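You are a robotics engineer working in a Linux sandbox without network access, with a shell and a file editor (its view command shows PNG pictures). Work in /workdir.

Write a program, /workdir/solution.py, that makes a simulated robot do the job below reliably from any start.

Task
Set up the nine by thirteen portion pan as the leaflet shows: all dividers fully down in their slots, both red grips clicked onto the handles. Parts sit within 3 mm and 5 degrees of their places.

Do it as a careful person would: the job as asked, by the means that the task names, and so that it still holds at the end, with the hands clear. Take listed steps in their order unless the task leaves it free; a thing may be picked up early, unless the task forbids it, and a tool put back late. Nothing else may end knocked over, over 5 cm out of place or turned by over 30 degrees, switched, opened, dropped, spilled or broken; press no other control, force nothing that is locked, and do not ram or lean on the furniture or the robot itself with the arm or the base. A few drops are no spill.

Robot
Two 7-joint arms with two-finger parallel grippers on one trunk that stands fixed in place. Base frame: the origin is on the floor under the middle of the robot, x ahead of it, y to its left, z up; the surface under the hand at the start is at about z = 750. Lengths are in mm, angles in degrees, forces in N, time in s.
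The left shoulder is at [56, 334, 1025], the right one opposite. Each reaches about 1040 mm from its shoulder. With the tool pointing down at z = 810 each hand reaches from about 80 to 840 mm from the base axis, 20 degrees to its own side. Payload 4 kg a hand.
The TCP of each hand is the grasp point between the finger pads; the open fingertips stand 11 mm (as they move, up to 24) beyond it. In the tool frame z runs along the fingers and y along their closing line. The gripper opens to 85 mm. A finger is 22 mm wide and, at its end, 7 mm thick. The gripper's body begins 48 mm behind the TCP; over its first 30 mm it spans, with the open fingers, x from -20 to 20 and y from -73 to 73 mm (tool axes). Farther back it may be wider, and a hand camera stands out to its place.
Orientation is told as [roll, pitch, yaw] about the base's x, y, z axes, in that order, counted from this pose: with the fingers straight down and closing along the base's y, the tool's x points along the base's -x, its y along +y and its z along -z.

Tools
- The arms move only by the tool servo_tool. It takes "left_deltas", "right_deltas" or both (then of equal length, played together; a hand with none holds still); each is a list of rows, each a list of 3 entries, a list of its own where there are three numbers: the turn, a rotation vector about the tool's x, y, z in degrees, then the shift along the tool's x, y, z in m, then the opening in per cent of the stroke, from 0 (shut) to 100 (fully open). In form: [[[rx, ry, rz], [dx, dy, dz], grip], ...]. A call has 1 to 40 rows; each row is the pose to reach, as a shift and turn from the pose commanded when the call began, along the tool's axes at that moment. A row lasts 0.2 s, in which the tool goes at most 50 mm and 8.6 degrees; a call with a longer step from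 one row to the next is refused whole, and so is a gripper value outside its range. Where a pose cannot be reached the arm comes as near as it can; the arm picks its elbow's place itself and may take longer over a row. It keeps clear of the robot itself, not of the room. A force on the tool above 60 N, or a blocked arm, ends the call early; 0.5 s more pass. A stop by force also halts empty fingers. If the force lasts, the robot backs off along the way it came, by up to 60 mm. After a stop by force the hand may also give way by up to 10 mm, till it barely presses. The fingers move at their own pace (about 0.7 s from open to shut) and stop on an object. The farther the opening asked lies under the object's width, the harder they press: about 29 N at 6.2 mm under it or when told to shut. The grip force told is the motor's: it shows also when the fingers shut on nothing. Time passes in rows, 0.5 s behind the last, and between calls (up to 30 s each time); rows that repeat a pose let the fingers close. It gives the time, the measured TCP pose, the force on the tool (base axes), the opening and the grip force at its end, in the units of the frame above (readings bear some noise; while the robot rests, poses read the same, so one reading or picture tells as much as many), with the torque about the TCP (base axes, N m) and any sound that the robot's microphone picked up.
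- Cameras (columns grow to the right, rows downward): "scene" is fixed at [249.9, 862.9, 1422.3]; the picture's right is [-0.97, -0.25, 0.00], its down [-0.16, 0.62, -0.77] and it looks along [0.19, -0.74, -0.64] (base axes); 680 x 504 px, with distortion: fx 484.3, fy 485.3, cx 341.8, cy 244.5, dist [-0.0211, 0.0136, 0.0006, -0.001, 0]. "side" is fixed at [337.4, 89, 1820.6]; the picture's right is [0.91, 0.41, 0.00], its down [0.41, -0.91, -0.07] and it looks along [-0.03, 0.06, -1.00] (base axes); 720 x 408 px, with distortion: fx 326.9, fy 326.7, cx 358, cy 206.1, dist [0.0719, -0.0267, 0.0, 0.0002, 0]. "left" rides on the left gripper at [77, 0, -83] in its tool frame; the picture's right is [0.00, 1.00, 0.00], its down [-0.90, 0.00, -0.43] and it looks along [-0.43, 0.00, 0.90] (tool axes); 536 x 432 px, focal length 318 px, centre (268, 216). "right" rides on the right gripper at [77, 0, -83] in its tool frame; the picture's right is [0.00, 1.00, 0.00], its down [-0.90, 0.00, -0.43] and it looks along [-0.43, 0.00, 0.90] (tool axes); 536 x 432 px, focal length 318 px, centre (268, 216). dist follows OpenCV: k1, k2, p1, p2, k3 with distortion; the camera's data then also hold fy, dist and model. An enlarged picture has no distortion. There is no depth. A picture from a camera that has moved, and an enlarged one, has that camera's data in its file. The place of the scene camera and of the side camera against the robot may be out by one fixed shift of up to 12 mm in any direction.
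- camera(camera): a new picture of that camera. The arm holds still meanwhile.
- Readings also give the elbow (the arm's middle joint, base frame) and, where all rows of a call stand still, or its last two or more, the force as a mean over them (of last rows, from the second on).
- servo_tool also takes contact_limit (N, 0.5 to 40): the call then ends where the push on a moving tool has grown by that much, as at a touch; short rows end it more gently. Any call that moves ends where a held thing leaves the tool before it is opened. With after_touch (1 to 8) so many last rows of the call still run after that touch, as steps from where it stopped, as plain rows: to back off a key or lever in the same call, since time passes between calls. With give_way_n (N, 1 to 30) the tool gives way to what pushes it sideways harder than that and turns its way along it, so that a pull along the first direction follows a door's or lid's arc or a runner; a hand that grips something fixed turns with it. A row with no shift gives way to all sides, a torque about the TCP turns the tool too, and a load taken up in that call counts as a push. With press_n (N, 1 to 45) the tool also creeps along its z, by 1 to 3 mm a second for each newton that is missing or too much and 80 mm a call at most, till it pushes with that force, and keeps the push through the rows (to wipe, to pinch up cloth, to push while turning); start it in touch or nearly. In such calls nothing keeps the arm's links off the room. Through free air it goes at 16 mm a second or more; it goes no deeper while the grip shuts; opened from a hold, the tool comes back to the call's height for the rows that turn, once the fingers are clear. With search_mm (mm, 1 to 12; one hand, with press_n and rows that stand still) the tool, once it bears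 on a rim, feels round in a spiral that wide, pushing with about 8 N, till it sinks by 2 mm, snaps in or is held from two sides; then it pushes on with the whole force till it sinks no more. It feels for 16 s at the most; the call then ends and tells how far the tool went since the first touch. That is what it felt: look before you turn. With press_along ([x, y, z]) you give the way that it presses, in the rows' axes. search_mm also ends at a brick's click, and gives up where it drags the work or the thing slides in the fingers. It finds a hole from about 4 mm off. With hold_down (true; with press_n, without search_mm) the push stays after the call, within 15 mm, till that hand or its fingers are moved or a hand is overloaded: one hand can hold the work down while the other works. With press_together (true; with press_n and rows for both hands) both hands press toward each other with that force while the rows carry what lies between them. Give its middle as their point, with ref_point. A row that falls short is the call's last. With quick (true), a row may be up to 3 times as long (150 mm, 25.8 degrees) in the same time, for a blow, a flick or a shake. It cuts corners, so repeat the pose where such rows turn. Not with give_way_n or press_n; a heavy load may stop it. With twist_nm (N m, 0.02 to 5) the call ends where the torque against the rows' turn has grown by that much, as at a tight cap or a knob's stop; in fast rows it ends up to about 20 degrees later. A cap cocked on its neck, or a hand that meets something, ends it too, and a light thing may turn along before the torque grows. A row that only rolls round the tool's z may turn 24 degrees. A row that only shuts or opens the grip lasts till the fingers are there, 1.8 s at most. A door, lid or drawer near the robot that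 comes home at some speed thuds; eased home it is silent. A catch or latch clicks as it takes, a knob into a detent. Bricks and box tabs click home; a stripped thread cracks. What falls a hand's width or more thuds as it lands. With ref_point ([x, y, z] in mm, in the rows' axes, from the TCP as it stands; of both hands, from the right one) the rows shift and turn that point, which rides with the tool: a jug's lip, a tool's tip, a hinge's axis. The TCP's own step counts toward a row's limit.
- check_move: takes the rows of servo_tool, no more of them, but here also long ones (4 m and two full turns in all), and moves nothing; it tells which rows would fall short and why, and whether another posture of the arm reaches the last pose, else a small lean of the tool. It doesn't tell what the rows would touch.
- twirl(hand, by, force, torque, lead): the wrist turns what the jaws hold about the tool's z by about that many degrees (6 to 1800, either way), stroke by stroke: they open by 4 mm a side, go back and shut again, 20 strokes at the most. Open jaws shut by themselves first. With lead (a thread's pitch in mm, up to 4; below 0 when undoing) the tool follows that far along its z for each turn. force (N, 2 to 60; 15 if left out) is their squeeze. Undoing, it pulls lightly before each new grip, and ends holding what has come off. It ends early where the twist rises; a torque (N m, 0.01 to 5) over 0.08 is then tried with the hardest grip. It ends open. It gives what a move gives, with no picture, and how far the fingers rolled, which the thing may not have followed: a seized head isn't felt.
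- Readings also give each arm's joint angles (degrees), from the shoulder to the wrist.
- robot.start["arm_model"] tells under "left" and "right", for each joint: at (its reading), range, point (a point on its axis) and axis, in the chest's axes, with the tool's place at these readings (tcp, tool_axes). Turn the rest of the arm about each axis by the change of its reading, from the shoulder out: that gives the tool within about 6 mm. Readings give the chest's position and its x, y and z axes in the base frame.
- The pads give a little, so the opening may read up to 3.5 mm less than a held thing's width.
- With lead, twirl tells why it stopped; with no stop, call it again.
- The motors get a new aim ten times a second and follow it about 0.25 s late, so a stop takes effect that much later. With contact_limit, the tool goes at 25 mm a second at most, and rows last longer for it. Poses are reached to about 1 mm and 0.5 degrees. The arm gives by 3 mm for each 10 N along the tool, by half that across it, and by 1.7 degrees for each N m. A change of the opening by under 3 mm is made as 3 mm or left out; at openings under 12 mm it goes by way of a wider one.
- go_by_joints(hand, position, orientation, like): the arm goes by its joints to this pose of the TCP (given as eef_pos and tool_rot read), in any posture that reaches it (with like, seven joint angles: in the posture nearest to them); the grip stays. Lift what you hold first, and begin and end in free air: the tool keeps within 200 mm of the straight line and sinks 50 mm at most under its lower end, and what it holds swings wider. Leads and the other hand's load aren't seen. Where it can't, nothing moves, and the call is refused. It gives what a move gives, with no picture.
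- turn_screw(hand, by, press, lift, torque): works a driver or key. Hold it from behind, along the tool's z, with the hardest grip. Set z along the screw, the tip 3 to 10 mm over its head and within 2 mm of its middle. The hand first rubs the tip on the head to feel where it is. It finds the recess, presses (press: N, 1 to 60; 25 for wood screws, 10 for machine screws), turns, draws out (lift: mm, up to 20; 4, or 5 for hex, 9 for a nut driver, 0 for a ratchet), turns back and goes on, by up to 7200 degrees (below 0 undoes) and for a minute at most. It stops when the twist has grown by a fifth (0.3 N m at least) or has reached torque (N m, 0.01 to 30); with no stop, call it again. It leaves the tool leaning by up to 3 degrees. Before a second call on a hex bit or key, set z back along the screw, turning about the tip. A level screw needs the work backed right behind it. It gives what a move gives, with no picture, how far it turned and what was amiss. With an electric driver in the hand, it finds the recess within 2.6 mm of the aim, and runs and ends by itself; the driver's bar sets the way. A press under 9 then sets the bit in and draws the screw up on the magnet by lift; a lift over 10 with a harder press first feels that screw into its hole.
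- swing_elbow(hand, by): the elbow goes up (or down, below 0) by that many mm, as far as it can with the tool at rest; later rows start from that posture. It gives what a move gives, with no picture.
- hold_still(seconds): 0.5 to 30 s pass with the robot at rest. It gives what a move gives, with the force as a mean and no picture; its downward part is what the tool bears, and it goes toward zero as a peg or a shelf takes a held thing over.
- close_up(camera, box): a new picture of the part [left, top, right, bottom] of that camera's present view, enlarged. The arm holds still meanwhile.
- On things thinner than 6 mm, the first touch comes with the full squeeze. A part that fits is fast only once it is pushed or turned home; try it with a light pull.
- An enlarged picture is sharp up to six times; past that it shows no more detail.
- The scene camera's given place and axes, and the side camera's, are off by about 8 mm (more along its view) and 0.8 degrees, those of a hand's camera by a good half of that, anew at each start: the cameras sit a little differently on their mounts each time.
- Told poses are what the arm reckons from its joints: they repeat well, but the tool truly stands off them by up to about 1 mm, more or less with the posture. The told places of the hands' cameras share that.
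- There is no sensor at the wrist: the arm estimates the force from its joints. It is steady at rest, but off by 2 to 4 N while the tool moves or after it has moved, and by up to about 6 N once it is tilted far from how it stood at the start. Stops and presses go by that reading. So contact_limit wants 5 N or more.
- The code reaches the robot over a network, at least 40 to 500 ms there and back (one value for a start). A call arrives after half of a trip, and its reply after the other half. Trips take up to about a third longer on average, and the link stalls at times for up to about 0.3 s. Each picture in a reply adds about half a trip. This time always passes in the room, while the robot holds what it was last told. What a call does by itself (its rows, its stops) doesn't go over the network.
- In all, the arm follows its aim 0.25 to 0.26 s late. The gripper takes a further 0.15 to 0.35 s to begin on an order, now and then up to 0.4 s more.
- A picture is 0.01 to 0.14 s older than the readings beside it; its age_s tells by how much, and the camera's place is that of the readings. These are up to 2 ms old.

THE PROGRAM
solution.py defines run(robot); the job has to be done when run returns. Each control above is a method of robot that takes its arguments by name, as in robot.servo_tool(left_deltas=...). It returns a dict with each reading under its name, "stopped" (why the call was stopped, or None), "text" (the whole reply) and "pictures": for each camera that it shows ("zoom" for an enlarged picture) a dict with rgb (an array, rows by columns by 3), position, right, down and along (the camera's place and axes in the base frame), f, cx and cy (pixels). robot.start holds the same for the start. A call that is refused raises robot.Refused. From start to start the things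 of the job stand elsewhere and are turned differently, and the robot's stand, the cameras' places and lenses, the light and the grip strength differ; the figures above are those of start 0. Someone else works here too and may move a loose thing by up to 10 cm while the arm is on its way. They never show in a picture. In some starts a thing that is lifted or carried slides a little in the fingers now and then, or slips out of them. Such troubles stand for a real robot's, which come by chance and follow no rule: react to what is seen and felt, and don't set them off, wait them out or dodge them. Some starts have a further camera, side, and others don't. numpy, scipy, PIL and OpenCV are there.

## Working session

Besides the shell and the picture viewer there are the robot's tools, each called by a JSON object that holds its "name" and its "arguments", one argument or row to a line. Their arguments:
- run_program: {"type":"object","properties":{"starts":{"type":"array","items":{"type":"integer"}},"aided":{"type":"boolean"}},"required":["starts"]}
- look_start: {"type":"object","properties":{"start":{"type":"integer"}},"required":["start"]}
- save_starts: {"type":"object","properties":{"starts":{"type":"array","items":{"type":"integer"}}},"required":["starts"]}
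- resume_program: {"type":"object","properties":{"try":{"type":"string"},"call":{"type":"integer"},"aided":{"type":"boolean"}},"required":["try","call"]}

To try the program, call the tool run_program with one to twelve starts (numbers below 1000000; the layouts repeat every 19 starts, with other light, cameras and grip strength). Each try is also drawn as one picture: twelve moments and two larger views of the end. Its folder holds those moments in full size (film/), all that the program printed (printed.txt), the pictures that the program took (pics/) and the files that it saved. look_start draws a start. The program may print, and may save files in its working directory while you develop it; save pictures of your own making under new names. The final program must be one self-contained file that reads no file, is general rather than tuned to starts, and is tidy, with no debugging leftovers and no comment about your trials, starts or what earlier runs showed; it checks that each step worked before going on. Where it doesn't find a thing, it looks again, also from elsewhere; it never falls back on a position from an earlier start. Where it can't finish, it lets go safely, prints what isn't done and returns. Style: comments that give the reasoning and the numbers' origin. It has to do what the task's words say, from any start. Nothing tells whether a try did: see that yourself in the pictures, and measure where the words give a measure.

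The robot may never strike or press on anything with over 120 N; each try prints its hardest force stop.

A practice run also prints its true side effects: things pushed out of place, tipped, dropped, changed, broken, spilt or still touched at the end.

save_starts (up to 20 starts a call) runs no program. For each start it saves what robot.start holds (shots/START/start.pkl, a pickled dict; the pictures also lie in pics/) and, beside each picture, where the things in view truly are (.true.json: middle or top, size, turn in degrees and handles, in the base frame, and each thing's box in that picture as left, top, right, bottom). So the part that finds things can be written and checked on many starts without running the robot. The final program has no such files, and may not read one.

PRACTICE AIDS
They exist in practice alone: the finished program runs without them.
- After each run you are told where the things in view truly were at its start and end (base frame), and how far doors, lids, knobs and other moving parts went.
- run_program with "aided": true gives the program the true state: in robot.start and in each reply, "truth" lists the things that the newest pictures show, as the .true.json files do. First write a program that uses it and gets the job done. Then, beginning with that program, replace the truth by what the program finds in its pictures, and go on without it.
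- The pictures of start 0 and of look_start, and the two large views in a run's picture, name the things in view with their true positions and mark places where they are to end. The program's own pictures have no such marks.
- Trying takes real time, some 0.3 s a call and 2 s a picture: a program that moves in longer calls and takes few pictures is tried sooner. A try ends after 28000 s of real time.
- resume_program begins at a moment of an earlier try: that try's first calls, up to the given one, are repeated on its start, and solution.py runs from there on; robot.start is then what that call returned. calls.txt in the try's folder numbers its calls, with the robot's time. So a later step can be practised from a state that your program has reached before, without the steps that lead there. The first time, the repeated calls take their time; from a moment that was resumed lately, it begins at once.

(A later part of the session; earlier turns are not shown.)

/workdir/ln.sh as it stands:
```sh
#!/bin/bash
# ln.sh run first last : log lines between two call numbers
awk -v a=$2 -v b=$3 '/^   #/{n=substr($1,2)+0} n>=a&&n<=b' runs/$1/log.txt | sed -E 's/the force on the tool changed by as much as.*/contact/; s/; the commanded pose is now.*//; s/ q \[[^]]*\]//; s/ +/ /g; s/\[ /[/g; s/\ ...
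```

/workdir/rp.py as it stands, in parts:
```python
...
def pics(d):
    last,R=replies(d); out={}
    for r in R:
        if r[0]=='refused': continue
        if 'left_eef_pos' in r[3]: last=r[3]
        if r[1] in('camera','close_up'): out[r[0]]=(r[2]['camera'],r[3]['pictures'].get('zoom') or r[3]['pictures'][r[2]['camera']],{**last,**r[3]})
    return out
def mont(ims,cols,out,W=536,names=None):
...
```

```bash
cd /workdir; ./ln.sh 011_start9 155 159 200; ./ln.sh 011_start9 177 179 200;  ./ln.sh 011_start9 197 200 200; ./ln.sh 011_start9 219 221 200; ./ln.sh 011_start9 455 456 200; ./ln.sh 011_start9 511 516 200; ./ln.sh 011_start9 112 119 200; ./ln.sh 011_start4 1097 1101 200; grep -B3 REFUSED runs/011_start{4,10}/log.txt | cut -c1-250;  python - <<'E'
from rp import *
ims=[];nm=[]
for d,rs in (('011_start9',[(453,455),(517,525),(569,576)]),('011_start4',[(1096,1097),(1103,1110)])):
    P=pics(d)
    for a,b in rs:
        for n in P:
            if a<=n<=b: ims.append(P[n][1]['rgb'][...,::-1]); nm.append(f'{d} {n}')
mont(ims,5,'v/a.png',400,nm)
E
```

```text
 #155 camera left 
last look [-0.2 -0. 0.1] 0.79 [0.8]
 #156 365s l [576.4 96.3 805.7] [0 0 73] F [-1 0 4] w 56.0 
 #157 368s l [576.6 95.7 785. ] [0 0 73] F [-1 0 4] w 56.0 cl7 
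 #158 370s l [576.8 95.1 791.4] [0 0 73] F [-2 0 1] w 0.0 ['stopped in row 1 (left hand): the held thing left the tool
 #159 372s l [577.1 94.9 791.2] [0 0 73] F [-2 0 1] w 56.4 
 #177 414s l [574.5 95.9 784.9] [0 0 -108] F [-4 0 6] w 56.4 cl7 
 #178 417s l [575.8 95.9 791.4] [0 0 -108] F [-2 0 0] w 0.0 ['stopped in row 1 (left hand): the held thing left the tool
 #179 418s l [576. 95.5 790.6] [0 0 -108] F [-2 1 0] w 56.4 
 #197 455s l [572.7 92.1 789. ] [0 -12 72] F [-3 3 9] w 46.0 
 #198 459s l [572.1 93.1 866.7] [1 -12 72] F [0 1 0] w 46.0 cl20 
 #199 check l ['every row is in reach']
 #200 463s l [587. 74. 902.4] [27 0 130] F [-3 -1 1] w 34.5 ['stopped in row 12 (left hand): the held thing left the tool
a long divider slipped out of the left hand; trying again
 #219 499s l [557.3 25.9 840.2] [-47 1 124] F [4 6 21] w 2.0 
 #220 501s l [551.7 24.5 860. ] [-45 0 123] F [-1 2 0] w 2.0 cl20 
 #221 503s l [550.9 25.1 860.1] [-45 0 123] F [-1 2 1] w 16.0 
 #455 994s r [356.9 -123.2 801.5] [-1 0 -176] F [-2 0 1] w 56.4 
 #456 996s r [356.8 -123.1 795.5] [-1 0 -176] F [-2 1 2] w 56.4 cl7 ["stopped in row 6 (right hand): contact
 #511 1131s r [348.3 -123.7 802.6] [0 -12 4] F [-2 -2 1] w 56.4 
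 #512 1134s r [353.6 -123.5 781. ] [0 -12 4] F [-3 -3 3] w 56.4 cl7 
 #513 1136s r [353.5 -123.5 781.8] [0 -12 4] F [-4 -2 3] w 46.0 
 #514 1141s r [353.5 -122.5 866.9] [0 -12 4] F [-2 -1 1] w 46.0 cl20 
 #515 1143s l [449.5 450.6 1060.8] [0 0 180] F [0 -2 2] w 85.2 
 #516 check r ['every row is in reach']
 #112 camera left 
RACK long divider 2 of 2
PICK long divider left [544.2 386.1 793. ] {'roll': 0, 'along': 0, 'lean': 0, 'depth': 25, 'skew': 0}
 #113 252s l [544.1 385.9 869.4] [0 0 -180] F [-1 0 0] w 16.0 
 #114 camera left 
last look [-0. 0.6 -0. ] 0.43 [0.9]
 #115 253s l [543.1 386.6 859.9] [0 0 -180] F [-1 -1 2] w 16.0 
 #116 256s l [543.6 386.2 814.5] [0 0 -180] F [0 0 0] w 16.0 cl7 
 #117 257s l [543.6 386.2 814.4] [0 0 -180] F [0 0 0] w 2.0 
 #118 259s l [544. 386.4 887.2] [0 0 -180] F [-2 0 -1] w 2.0 
 #119 263s l [594.1 93.5 887.4] [0 0 90] F [-2 2 0] w 2.0 
post cost 2.1
the other arm is in the way of the right one; trying again
 #1097 2667s r [556.4 -71.9 857.8] [-1 23 -168] F [0 -2 2] w 56.1 
 #1098 2671s r [568. -68.8 829.7] [-1 23 -168] F [2 0 2] w 56.1 cl7 
 #1099 2673s r [568.2 -69.3 830.1] [-1 23 -168] F [2 0 2] w 45.9 
 #1100 2675s r [568.4 -69.2 868. ] [-1 23 -169] F [2 0 -2] w 45.9 cl20 
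 #1101 check r ['every row is in reach']
runs/011_start4/log.txt-   #1132 camera right  
runs/011_start4/log.txt-pan moved [0.7 0.7] 0.48
runs/011_start4/log.txt-   #1133 2754s r se [ 449.9 -450.7 1060.9] [  0   0 180] F [ 3 -1  0] w 84.9 q [ -65   39  -88   86 -141  -92  158]  
runs/011_start4/log.txt:   REFUSED go_by_joints it found no way there; nothing moved
runs/011_start4/log.txt:   REFUSED go_by_joints it found no way there; nothing moved
--
runs/011_start10/log.txt-the short divider was not seen in the right hand; trying again
runs/011_start10/log.txt-   #299 721s l se [ 448.7  450.2 1059.3] [   0    0 -180] F [0 0 2] w 85.0 q [-26  14 -11  88   3  78  14]  
runs/011_start10/log.txt-   #300 726s r se [ 449.  -450.4 1059.9] [   0    0 -180] F [0 1 0] w 46.0 q [-65  43 -94  87  43  95 -25]  
runs/011_start10/log.txt:   REFUSED go_by_joints it found no way there; nothing moved
```

View /workdir/v/a.png

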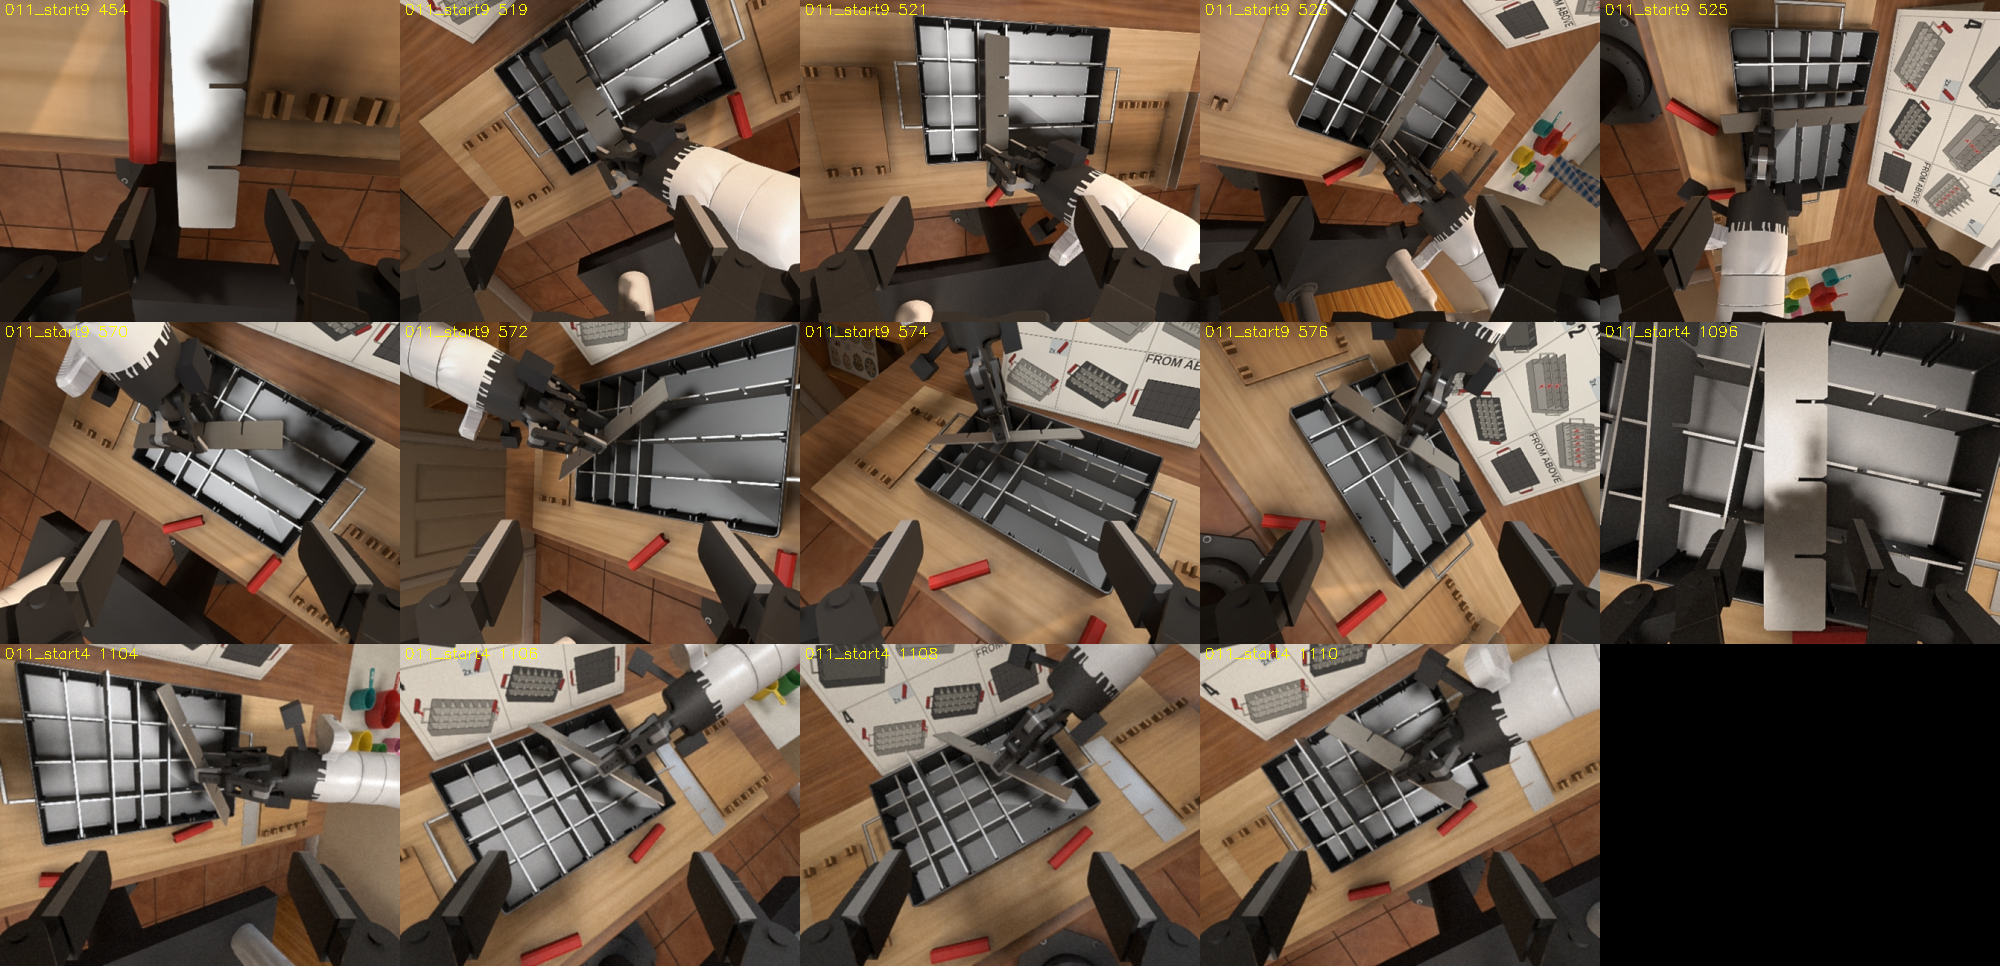

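```bash
cd /workdir && wc -l src/*.py && cat build.sh && cat src/a_head.py src/a_parts.py
```

```text
   111 src/a_head.py
   137 src/a_parts.py
   240 src/b_motion.py
   227 src/c_view.py
   158 src/d_plates.py
    82 src/d_seek.py
    47 src/dev.py
   122 src/e_grips.py
   281 src/f_plan.py
   591 src/g_job.py
    16 src/x_data.py
    25 src/x_force.py
     9 src/x_loop.py
  2046 total
#!/bin/bash
# build.sh [extra dev files]
cd /workdir/src; P=$(ls a_head.py a_parts.py b_motion.py c_view.py d_plates.py d_seek.py e_*.py f_*.py g_*.py 2>/dev/null)
if [ "$1" = final ]; then cat $P | grep -v "# DEV$" > ../solution.py; else cat $P "$@" dev.py > ../solution.py; fi
cd ..; python -m py_compile solution.py && wc -l solution.py
"""Sets up the portion pan: three long dividers, six short ones, two red grips.

Lengths are in mm, angles in degrees, poses are 4 x 4 matrices in the base frame.
"""
import copy
import functools
import itertools

import cv2
import numpy as np
from scipy import ndimage
from scipy.optimize import least_squares
from scipy.spatial import ConvexHull, cKDTree
from scipy.spatial.transform import Rotation

X, Y, UP = np.eye(3)


class Trouble(Exception):
    """A step did not work out."""


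class Dropped(Trouble):
    """The fingers have lost what they held."""

    def __init__(self, message, hand):
        super().__init__(message)
        self.hand = hand


# ---------------------------------------------------------------- geometry

def turn(vector):
    """Rotation matrix of a rotation vector in degrees."""
    return cv2.Rodrigues(np.radians(np.asarray(vector, float)))[0]


def turn_vector(R):
    return Rotation.from_matrix(R).as_rotvec(degrees=True)


def frame(p=(0, 0, 0), R=np.eye(3)):
    T = np.eye(4)
    T[:3, :3], T[:3, 3] = R, p
    return T


def level(p, yaw):
    """Pose of a thing that stands level, turned by yaw."""
    return frame(p, turn(UP * yaw))


def inv(T):
    return frame(-T[:3, :3].T @ T[:3, 3], T[:3, :3].T)


def put(T, points):
    return np.asarray(points, float) @ T[:3, :3].T + T[:3, 3]


def shifted(T, by):
    """T moved along the base's axes."""
    return frame(T[:3, 3] + by, T[:3, :3])


def nudged(T, d):
    """T moved by d[:3] along and turned by d[3:] about its own axes."""
    return T @ frame(d[:3], turn(d[3:6]))


def gap(A, B):
    """Distance and angle between two poses."""
    return norm(A[:3, 3] - B[:3, 3]), norm(turn_vector(A[:3, :3].T @ B[:3, :3]))


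def norm(v):
    return np.linalg.norm(v, axis=-1)


def unit(v):
    return v / np.maximum(norm(v), 1e-9)[..., None]


def wrap(angle, period=360):
    return (angle + period / 2) % period - period / 2


def bearing(v):
    return np.degrees(np.arctan2(v[..., 1], v[..., 0]))

def tilt(direction):
    """Angle of a unit vector from straight down."""
    return np.degrees(np.arccos(np.clip(-direction[..., 2], -1, 1)))


def grid(*axes):
    return np.array(list(itertools.product(*axes)), float)


def span(low, high, step):
    return np.arange(low, high + step / 2, step)


def both(*values):
    """The values and their negatives."""
    return sorted({s * v for v in values for s in (-1, 1)})


HALF_TURN = level([0, 0, 0], 180)


# ---------------------------------------------------------------- the gripper

TOOL_DOWN = np.diag([-1.0, 1.0, -1.0])  # the tool's axes at roll, pitch, yaw = 0
CAMERA_LEAN = 25.5                      # from the tool's z towards the fingers
CAMERA = frame([77, 0, -83], turn(-Y * CAMERA_LEAN) @ turn(UP * 90))  # right, down, along; in the tool's frame
PICTURE, FOCAL = np.array([536.0, 432.0]), 318.0
STROKE = 85.0
FINGER_HALF = 11.0


def pointing(yaw, lean=0):
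    """Tool axes: fingers down, then leaned towards the camera's side."""
    return turn(UP * yaw) @ turn(Y * lean) @ TOOL_DOWN


def tip_length(width):
    """How far the fingertips stand beyond the TCP (felt on the board at these openings)."""
    return np.interp(width, [0, 16, 30, 46, 56, 66, 85], [24, 24.4, 23.7, 21.6, 19.7, 17.6, 11])


def gripper_pieces(width):
    """The gripper as convex pieces (corner points, tool frame), measured in its camera's pictures."""
    tip, y = tip_length(width), width / 2
    shapes = [(FINGER_HALF, [(y, tip), (y + 7, tip), (y + 9, tip - 30), (y + 13, tip - 38), (y, tip - 38)]),
              (14, [(y, tip - 38), (y + 13, tip - 36), (y + 32, tip - 47), (y + 32, tip - 58), (y, tip - 52)]),
              (20, [(y + 1, tip - 42), (y + 14, tip - 42), (y + 32, tip - 55), (73, -68), (73, -95), (5, -95)])]
    pieces = [np.array([[s * x, side * a, b] for a, b in outline for s in (-1, 1)])
              for x, outline in shapes for side in (-1, 1)]
    return pieces + [grid((-22, 22), (-40, 40), (-80, -48)),      # palm
                     grid((-45, 45), (-45, 45), (-310, -78)),     # body and wrist
                     grid((-80, 80), (-45, 45), (-230, -105)),    # what stands out from them
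                     grid((45, 102), (-20, 20), (-125, -74))]     # the camera


@functools.lru_cache(None)
def gripper_skin(width):
    """Points all over the gripper, closest on the fingers."""
    skin = []
    for piece, apart in zip(gripper_pieces(width), [3, 3, 4, 4, 5, 5, 5, 14, 14, 6]):
        for a, b, c in piece[ConvexHull(piece).simplices]:
            shares = np.linspace(0, 1, int(norm(np.array([b - a, c - a])).max() / apart * 1.5) + 2)
            uv = grid(shares, shares)
            points = a + uv[uv.sum(1) < 1.001] @ [b - a, c - a]
            skin.append(np.c_[points, np.floor(points / apart), np.full(len(points), apart)])
    skin = np.concatenate(skin)
    thinned = skin[np.unique(skin[:, 3:], axis=0, return_index=True)[1], :3]
    return np.concatenate([thinned] + gripper_pieces(width))


# ---------------------------------------------------------------- the parts
# Sizes as measured in the hand cameras' pictures and by touch.

TABLE_Z = 750.0
BOARD_Z = TABLE_Z + 12
# The pan's frame lies on the board, under the pan's middle, with y from handle to handle.
RIM = np.array([116.0, 166.5])    # half sizes of the middle line of its 3 mm wall
RIM_TOP, PAN_FLOOR = 54.0, 4.0
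HANDLE_Y, HANDLE_Z, HANDLE_HALF = 200.0, 46.5, 50.0
# A part's frame lies in its middle, with x along it and z to the side that ends on top.
HALF_HEIGHT, HALF_THICK = 23.0, 1.0
RACK_TOP = BOARD_Z + 54           # top edge of a divider that stands in its rack
LONG_AT = (np.arange(3) - 1) * 229 / 4      # the slots divide the inside evenly
SHORT_AT = (np.arange(6) - 2.5) * 330 / 7


class Hold:
    """A way to hold a part; pose is the tool's in the part's frame.

    roll is the side that the fingers come from (0: its top), along their place on it,
    lean their slant lengthwise, and depth how far past that side the tips reach.
    """

    def __init__(self, size, roll, along, lean, facing, depth, width=None):
        self.roll, self.along, self.lean, self.depth = roll, along, lean, depth
        across, towards = size[[2, 1]] if roll % 180 else size[[1, 2]]
        self.width = 2 * across if width is None else width
        self.pinch = self.width > 40  # a divider from edge to edge
        self.opening = self.width + (10 if self.pinch else 14)
        side, R = turn(X * roll), pointing(180 if facing > 0 else 0, lean)
        tips = np.array([along, 0, towards - depth + FINGER_HALF * abs(np.sin(np.radians(lean)))])
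        self.pose = frame(side @ (tips - R[:, 2] * tip_length(self.width)), side @ R)
        self.middle = side @ [along, 0, towards - depth / 2]  # of what the pads cover


class Kind:
    """One sort of part: its half sizes, its places in the pan's frame, and the ways to hold it."""

    def __init__(self, name, size, slots, holds):
        self.name, self.size, self.half, self.slots = name, np.array(size), size[0], slots
        self.corners = grid(*[(-v, v) for v in size])
        # Points all through it, short of its sides by what a measured pose may be off.
        self.cloud = grid(*[np.linspace(-v, v, int(v / 1.5) + 1) for v in np.maximum(self.size - 2.5, 0)])
        self.holds = [Hold(self.size, *row) for rows in holds for row in itertools.product(*rows)]


class Divider(Kind):
    def __init__(self, name, length, notches, notch_side, slots, pitch, places):
        a, h = length / 2, HALF_HEIGHT
        super().__init__(name, (a, HALF_THICK, h), slots, [
            ((0, 180), places, (-20, -10, 0, 5, 10, 15, 20, 25, 35), (1, -1), (25, 15)),
            ((90, -90), both(0, 6, 12, 18, 26, 36, 50), both(0, 12, 24), (1, -1), (11, 2))])
        self.pitch = pitch  # in its rack
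        corners = [(-a + 3, h), (-a, h - 3), (-a, 3 - h), (3 - a, -h),
                   (a - 3, -h), (a, 3 - h), (a, h - 3), (a - 3, h)]
        for at in notches[::-1]:  # 3.2 wide, half the height deep, with a 9.5 wide mouth
            corners += [(at + 4.75, h), (at + 1.6, h - 5), (at + 1.6, 0),
                        (at - 1.6, 0), (at - 1.6, h - 5), (at - 4.75, h)]
        points, outward = [], []
        for (x0, z0), (x1, z1) in zip(corners, corners[1:] + corners[:1]):
            size = np.hypot(x1 - x0, z1 - z0)
            # The few edges across the divider are sampled closely: only they fix it lengthwise.
            count = int(size / (6 if z0 == z1 else 2.5))
            for share in (np.arange(count) + 0.5) / max(count, 1):
                points.append([x0 + share * (x1 - x0), 0, (z0 + share * (z1 - z0)) * notch_side])
                outward.append([(z1 - z0) / size, 0, (x0 - x1) / size * notch_side])
        self.points, self.outward = np.array(points), np.array(outward)
        self.lengthwise = np.abs(self.outward[:, 0]) < 0.01


# The slots are listed from far to near as seen from the rack, so nothing is carried over a filled one.
LONG = Divider("long divider", 328, SHORT_AT, 1,
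               [level([x, 0, PAN_FLOOR + HALF_HEIGHT], 90) for x in LONG_AT[::-1]],
               40, both(0, 14, 30, 47, 62, 94, 125))
SHORT = Divider("short divider", 227, LONG_AT, -1,
                [level([0, y, PAN_FLOOR + HALF_HEIGHT], 0) for y in SHORT_AT[::-1]],
                30, both(0, 12, 21, 28.6, 36, 57, 80))
# Clicked on, a grip's middle is 3.5 mm over the handle's wire.
GRIP = Kind("grip", (45, 10, 9.5), [level([0, y, HANDLE_Z + 3.5], 0) for y in both(HANDLE_Y)],
            [((0, 90, 180, -90), both(0, 12, 22, 34), both(0, 10, 20, 30, 45), (1, -1), (16.5, 11))])
# Its section as three convex pieces (y, z): the rounded back and the channel's two lips.
GRIP_PIECES = [np.array([[x, y, z] for y, z in section for x in (-45, 45)]) for section in (
    [(-10, 1.2), (10, 1.2), (9, 6.5), (5, 9.5), (-5, 9.5), (-9, 6.5)],
    [(-10, -9.5), (-4.8, -9.5), (-3.3, -7), (-3.3, 8), (-9, 6.5), (-10, 1.2)],
    [(10, -9.5), (4.8, -9.5), (3.3, -7), (3.3, 8), (9, 6.5), (10, 1.2)])]
# Where the channel is open: the way it faces, and its corners.
GRIP_MOUTHS = [(s * X, grid([45 * s], (-3.5, 3.5), (-9.5, 1.2))) for s in (-1, 1)] + [
    (-UP, grid((-45, 45), (-3.5, 3.5), [-9.5]))]
```

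```bash
cd /workdir && cat src/b_motion.py
```

```text
# ---------------------------------------------------------------- the arms

WRIST_BACK = 310.0                # from the TCP back to the wrist's middle (arm_model)
UPPER_ARM, FOREARM = 421.0, 314.0
SPAN = (275.0, 705.0)             # shoulder to wrist that the elbow's range allows with ease
CARRY_Z = RACK_TOP + 25           # a load passes over all the parts, even if it sags in the fingers
TRAVEL_Z = RACK_TOP + 90          # empty fingers also pass over a part that lies askew
# Balls that enclose hand and wrist: x, y, z in the tool's frame, and radius.
HAND_BALLS = np.array([[0, 32, -5, 28], [0, -32, -5, 28], [0, 48, -65, 32], [0, -48, -65, 32], [77, 0, -95, 32],
                       [0, 0, -120, 62], [0, 0, -180, 70], [0, 0, -245, 55], [0, 0, -310, 55]], float)
HAND_CORNERS = np.concatenate(gripper_pieces(20))


def backed(T, by):
    """The tool's pose, drawn back along its fingers."""
    return T @ frame([0, 0, -by])


class Link:
    """Makes the calls and keeps the newest readings, which both hands share."""

    def __init__(self, robot):
        self.robot, self.reply = robot, robot.start
        self.clicks = 0

    def __call__(self, control, **arguments):
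        try:
            reply = getattr(self.robot, control)(**arguments)
        except self.robot.Refused as refusal:
            raise Trouble(f"{control} was refused: {refusal}")
        if "left_eef_pos" in reply:
            self.reply = reply
        self.clicks += any("heard" in line and ("snap" in line or "click" in line)
                           for line in reply["text"].splitlines())
        return reply


class Hand:
    def __init__(self, link, name):
        self.link, self.name = link, name
        self.side = 1 if name == "left" else -1
        self.shoulder = np.array([60.0, 330.0 * self.side, 1025.0])
        # Beside the work, before the hand's own shoulder, out of the other arm's way.
        self.home = frame([450, 450 * self.side, 1060], pointing(180))
        self.other = None
        self.offset = np.zeros(3)     # brings this arm's told places into line with the other's
        self.lens = np.zeros(7)       # the camera's mounting error, see View
        self.aim = self.pose          # the commanded pose, from which the rows count
        self.opening = STROKE         # the commanded opening
        self.load = None              # the kind of part in the fingers,
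        self.hold = None              # how they hold it,
        self.held = None              # and its pose in the tool's frame

    def reading(self, name):
        return self.link.reply[f"{self.name}_{name}"]

    @property
    def pose(self):
        R = Rotation.from_euler("xyz", self.reading("tool_rot"), degrees=True).as_matrix()
        return frame(self.reading("eef_pos") + self.offset, R @ TOOL_DOWN)

    @property
    def width(self):
        return self.reading("grip_width")

    # ---- reach; these take one pose or an array of poses

    def to_wrist(self, T):
        return T[..., :3, 3] - WRIST_BACK * T[..., :3, 2] - self.shoulder

    def to_elbow(self, T):
        """From the shoulder to the elbow, with the elbow up."""
        reach = self.to_wrist(T)
        size = norm(reach)[..., None]
        along = np.minimum((UPPER_ARM ** 2 - FOREARM ** 2 + size ** 2) / (2 * size), UPPER_ARM)
        square = unit(np.cross(np.cross(reach, UP), reach))
        return along * unit(reach) + np.sqrt(UPPER_ARM ** 2 - along ** 2) * square

    def roll(self, T):
        """About the last joint's angle; its range is +-175."""
        x, z = T[..., :3, 0], T[..., :3, 2]
        upright = x + x[..., 2:] / np.maximum(1 - z[..., 2:], 1e-3) * (z - UP)  # x, once z is swung straight down
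        return wrap(180 + self.side * (bearing(self.to_wrist(T)) - bearing(-upright)))

    def strain(self, T):
        """By how much (mm or degrees) the pose is out of easy reach; 0 if it is not."""
        reach, z = self.to_wrist(T), T[..., :3, 2]
        bend = np.degrees(np.arccos(np.clip((unit(reach - self.to_elbow(T)) * z).sum(-1), -1, 1)))
        return np.max([0 * bend, SPAN[0] - norm(reach), norm(reach) - SPAN[1], bend - 108,
                       np.abs(self.roll(T)) - 150 + 0.4 * tilt(z)], 0)

    def balls(self, T=None):
        """Balls that enclose arm and load as they stand, or as they would at T."""
        pose = self.pose if T is None else T
        elbow = np.array(self.reading("elbow")) if T is None else self.shoulder + self.to_elbow(T)
        arm = np.r_[np.linspace(self.shoulder, elbow, 7), np.linspace(elbow, self.shoulder + self.to_wrist(pose), 6)]
        load = put(pose @ self.held, np.linspace(-X, X, 9) * self.load.half) if self.load else np.zeros((0, 3))
        return (np.r_[put(pose, HAND_BALLS[:, :3]), arm, load],
                np.r_[HAND_BALLS[:, 3], np.full(len(arm), 55), np.full(len(load), 25)])

    def room(self, poses, other_at=None):
        """The least distance from the other arm over these poses."""
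        theirs, their_radii = self.other.balls(other_at)
        return min((norm(mine[:, None] - theirs) - radii[:, None] - their_radii).min()
                   for mine, radii in map(self.balls, poses))

    # ---- moves

    def row(self, T):
        step = inv(self.aim) @ T
        return [turn_vector(step[:3, :3]).tolist(), (step[:3, 3] / 1000).tolist(),
                float(np.clip(self.opening / STROKE * 100, 0, 100))]

    def can_reach(self, way):
        rows = [self.row(T) for T in way[::-1][::len(way) // 30 + 1][::-1]]
        return "fall short" not in self.link("check_move", **{self.name + "_deltas": rows})["text"]

    def move(self, *goals, opening=None, step=40, swing=8, rest=0, **options):
        """Goes through the goals in straight lines. False if it was stopped or fell short."""
        if opening is not None:
            self.opening = opening
        way = path([self.aim, *(goals or [self.aim])], step, swing)
        way += way[-1:] * rest
        for first in range(0, len(way), 40):
            part = way[first:first + 40]
            reply = self.link("servo_tool", **{self.name + "_deltas": [self.row(T) for T in part]}, **options)
            distance, angle = gap(part[-1], self.pose)
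            # A hand that pushes gives way by 0.3 mm a newton without having fallen short.
            there = not reply["stopped"] and distance < 3 + 0.35 * norm(self.reading("wrist_force")) and angle < 2.5
            self.aim = part[-1] if there and "press_n" not in options else self.pose
            self.check_load()
            self.other.check_load()
            if not there and "press_n" not in options:
                return False
        return True

    def check_load(self):
        gone = f"({self.name} hand): the held thing left" in self.link.reply["text"]
        if self.load and (gone or self.width < 0.4 * self.hold.width):
            name, self.load = self.load.name, None
            raise Dropped(f"a {name} slipped out of the {self.name} hand", self)

    def go(self, *goals, **options):
        """A move through free air, which has to arrive; a quick one may need a moment more."""
        if not self.move(*goals, **options):
            lagging = not self.link.reply["stopped"] and gap(goals[-1], self.pose)[0] < 40
            if not (lagging and self.move(goals[-1], step=10, swing=3, rest=2)):
                raise Trouble(f"the {self.name} hand did not get to {np.round(goals[-1][:3, 3])}")

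    def raised(self, T):
        """T, lifted till hand and load are clear of all that stands on the board."""
        corners = np.r_[HAND_CORNERS, put(self.held, self.load.corners)] if self.load else HAND_CORNERS
        return shifted(T, UP * max(0, (CARRY_Z if self.load else TRAVEL_Z) - put(T, corners)[:, 2].min()))

    def way_to(self, goal):
        """Up, across and down to the goal, with the wrist's roll inside its range."""
        stops = [self.raised(self.aim), self.raised(goal)]
        rolls = self.roll(np.array(stops[:1] + path(stops, 60, 20)))
        if np.abs(np.diff(rolls)).max() > 180:
            # The short way round crosses the joint's stop: go through the middle of its range.
            middle = (stops[0][:3, 3] + stops[1][:3, 3]) / 2
            ahead = bearing(middle - self.shoulder) + 180
            stops[1:1] = [frame(middle, pointing(ahead - self.side * 0.4 * roll)) for roll in rolls[[0, -1]]]
        way = [self.raised(T) for T in stops[:1] + path(stops, 29, 5.9)] + [goal]
        return [T for T, before in zip(way, [self.aim] + way) if max(gap(T, before)) > 0.01] or [goal]

    def travel(self, goal, **options):
        if self.wound and not self.load:
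            self.park()
        way = self.way_to(goal)
        # The robot doesn't keep one arm off the other.
        if self.room(way) < min(20, self.room([self.aim]) - 5):
            if self.other.load or self.other.parked:
                raise Trouble(f"the other arm is in the way of the {self.name} one")
            self.other.park()
        self.go(*way, **options)

    @property
    def wound(self):
        """Close to the shoulder the first and third joints wind against each other, towards their stops."""
        q = self.reading("joint angles")
        return q[1] < 0 or abs(q[0]) > 100 or abs(q[2]) > 85 or abs(q[4]) > 110

    @property
    def parked(self):
        return gap(self.aim, self.home)[0] < 5

    def park(self):
        if not self.parked:
            way = self.way_to(self.home)
            if self.room(way) < min(20, self.room([self.aim]) - 5):
                # Draw back along the fingers and outwards before turning.
                self.move(self.raised(shifted(backed(self.aim, 40), Y * self.side * 100)))
                way = self.way_to(self.home)
            if self.move(*way) and not self.wound:
                return
        if self.wound or not self.parked:
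            self.unwind()

    def unwind(self):
        """Home by the joints, into the plain elbow-up posture for which strain() holds."""
        like = [-bearing(self.to_wrist(self.home)) * self.side, 15, 0, 90, 0, 75, self.roll(self.home)]
        self.link("go_by_joints", hand=self.name, position=(self.home[:3, 3] - self.offset).tolist(),
                  orientation=[0, 0, 180], like=[float(q) for q in like])
        self.aim = self.home if gap(self.home, self.pose)[0] < 3 else self.pose

    # ---- pictures

    def picture(self):
        return View(self.link("camera", camera=self.name)["pictures"][self.name], self)

    def close_up(self, points):
        """An enlarged picture of these points."""
        local = put(inv(self.pose @ CAMERA), points)
        pixels = PICTURE / 2 + FOCAL * local[:, :2] / np.maximum(local[:, 2:], 1)
        shape = PICTURE / PICTURE[1]
        half = np.clip((np.ptp(pixels, axis=0) / shape).max(), PICTURE[1] / 5, PICTURE[1]) / 2 * shape
        middle = np.clip((pixels.max(0) + pixels.min(0)) / 2, half, PICTURE - half)
        box = [int(v) for v in np.r_[middle - half, middle + half]]
        return View(self.link("close_up", camera=self.name, box=box)["pictures"]["zoom"], self)


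def path(stops, step, swing):
    """Poses along straight lines through the stops, at most step mm and swing degrees apart."""
    poses = []
    for start, goal in zip(stops, stops[1:]):
        distance, angle = gap(start, goal)
        count = int(max(1, np.ceil(distance / step), np.ceil(angle / swing)))
        by = turn_vector(start[:3, :3].T @ goal[:3, :3])
        poses += [frame(start[:3, 3] + (goal[:3, 3] - start[:3, 3]) * k / count,
                        start[:3, :3] @ turn(by * k / count)) for k in range(1, count + 1)]
    return poses


def eye_pose(position, yaw, lean=0):
    """Tool pose with the camera at the position, looking lean degrees from straight down."""
    R = pointing(yaw, CAMERA_LEAN - lean)
    return frame(position - R @ CAMERA[:3, 3], R)
```

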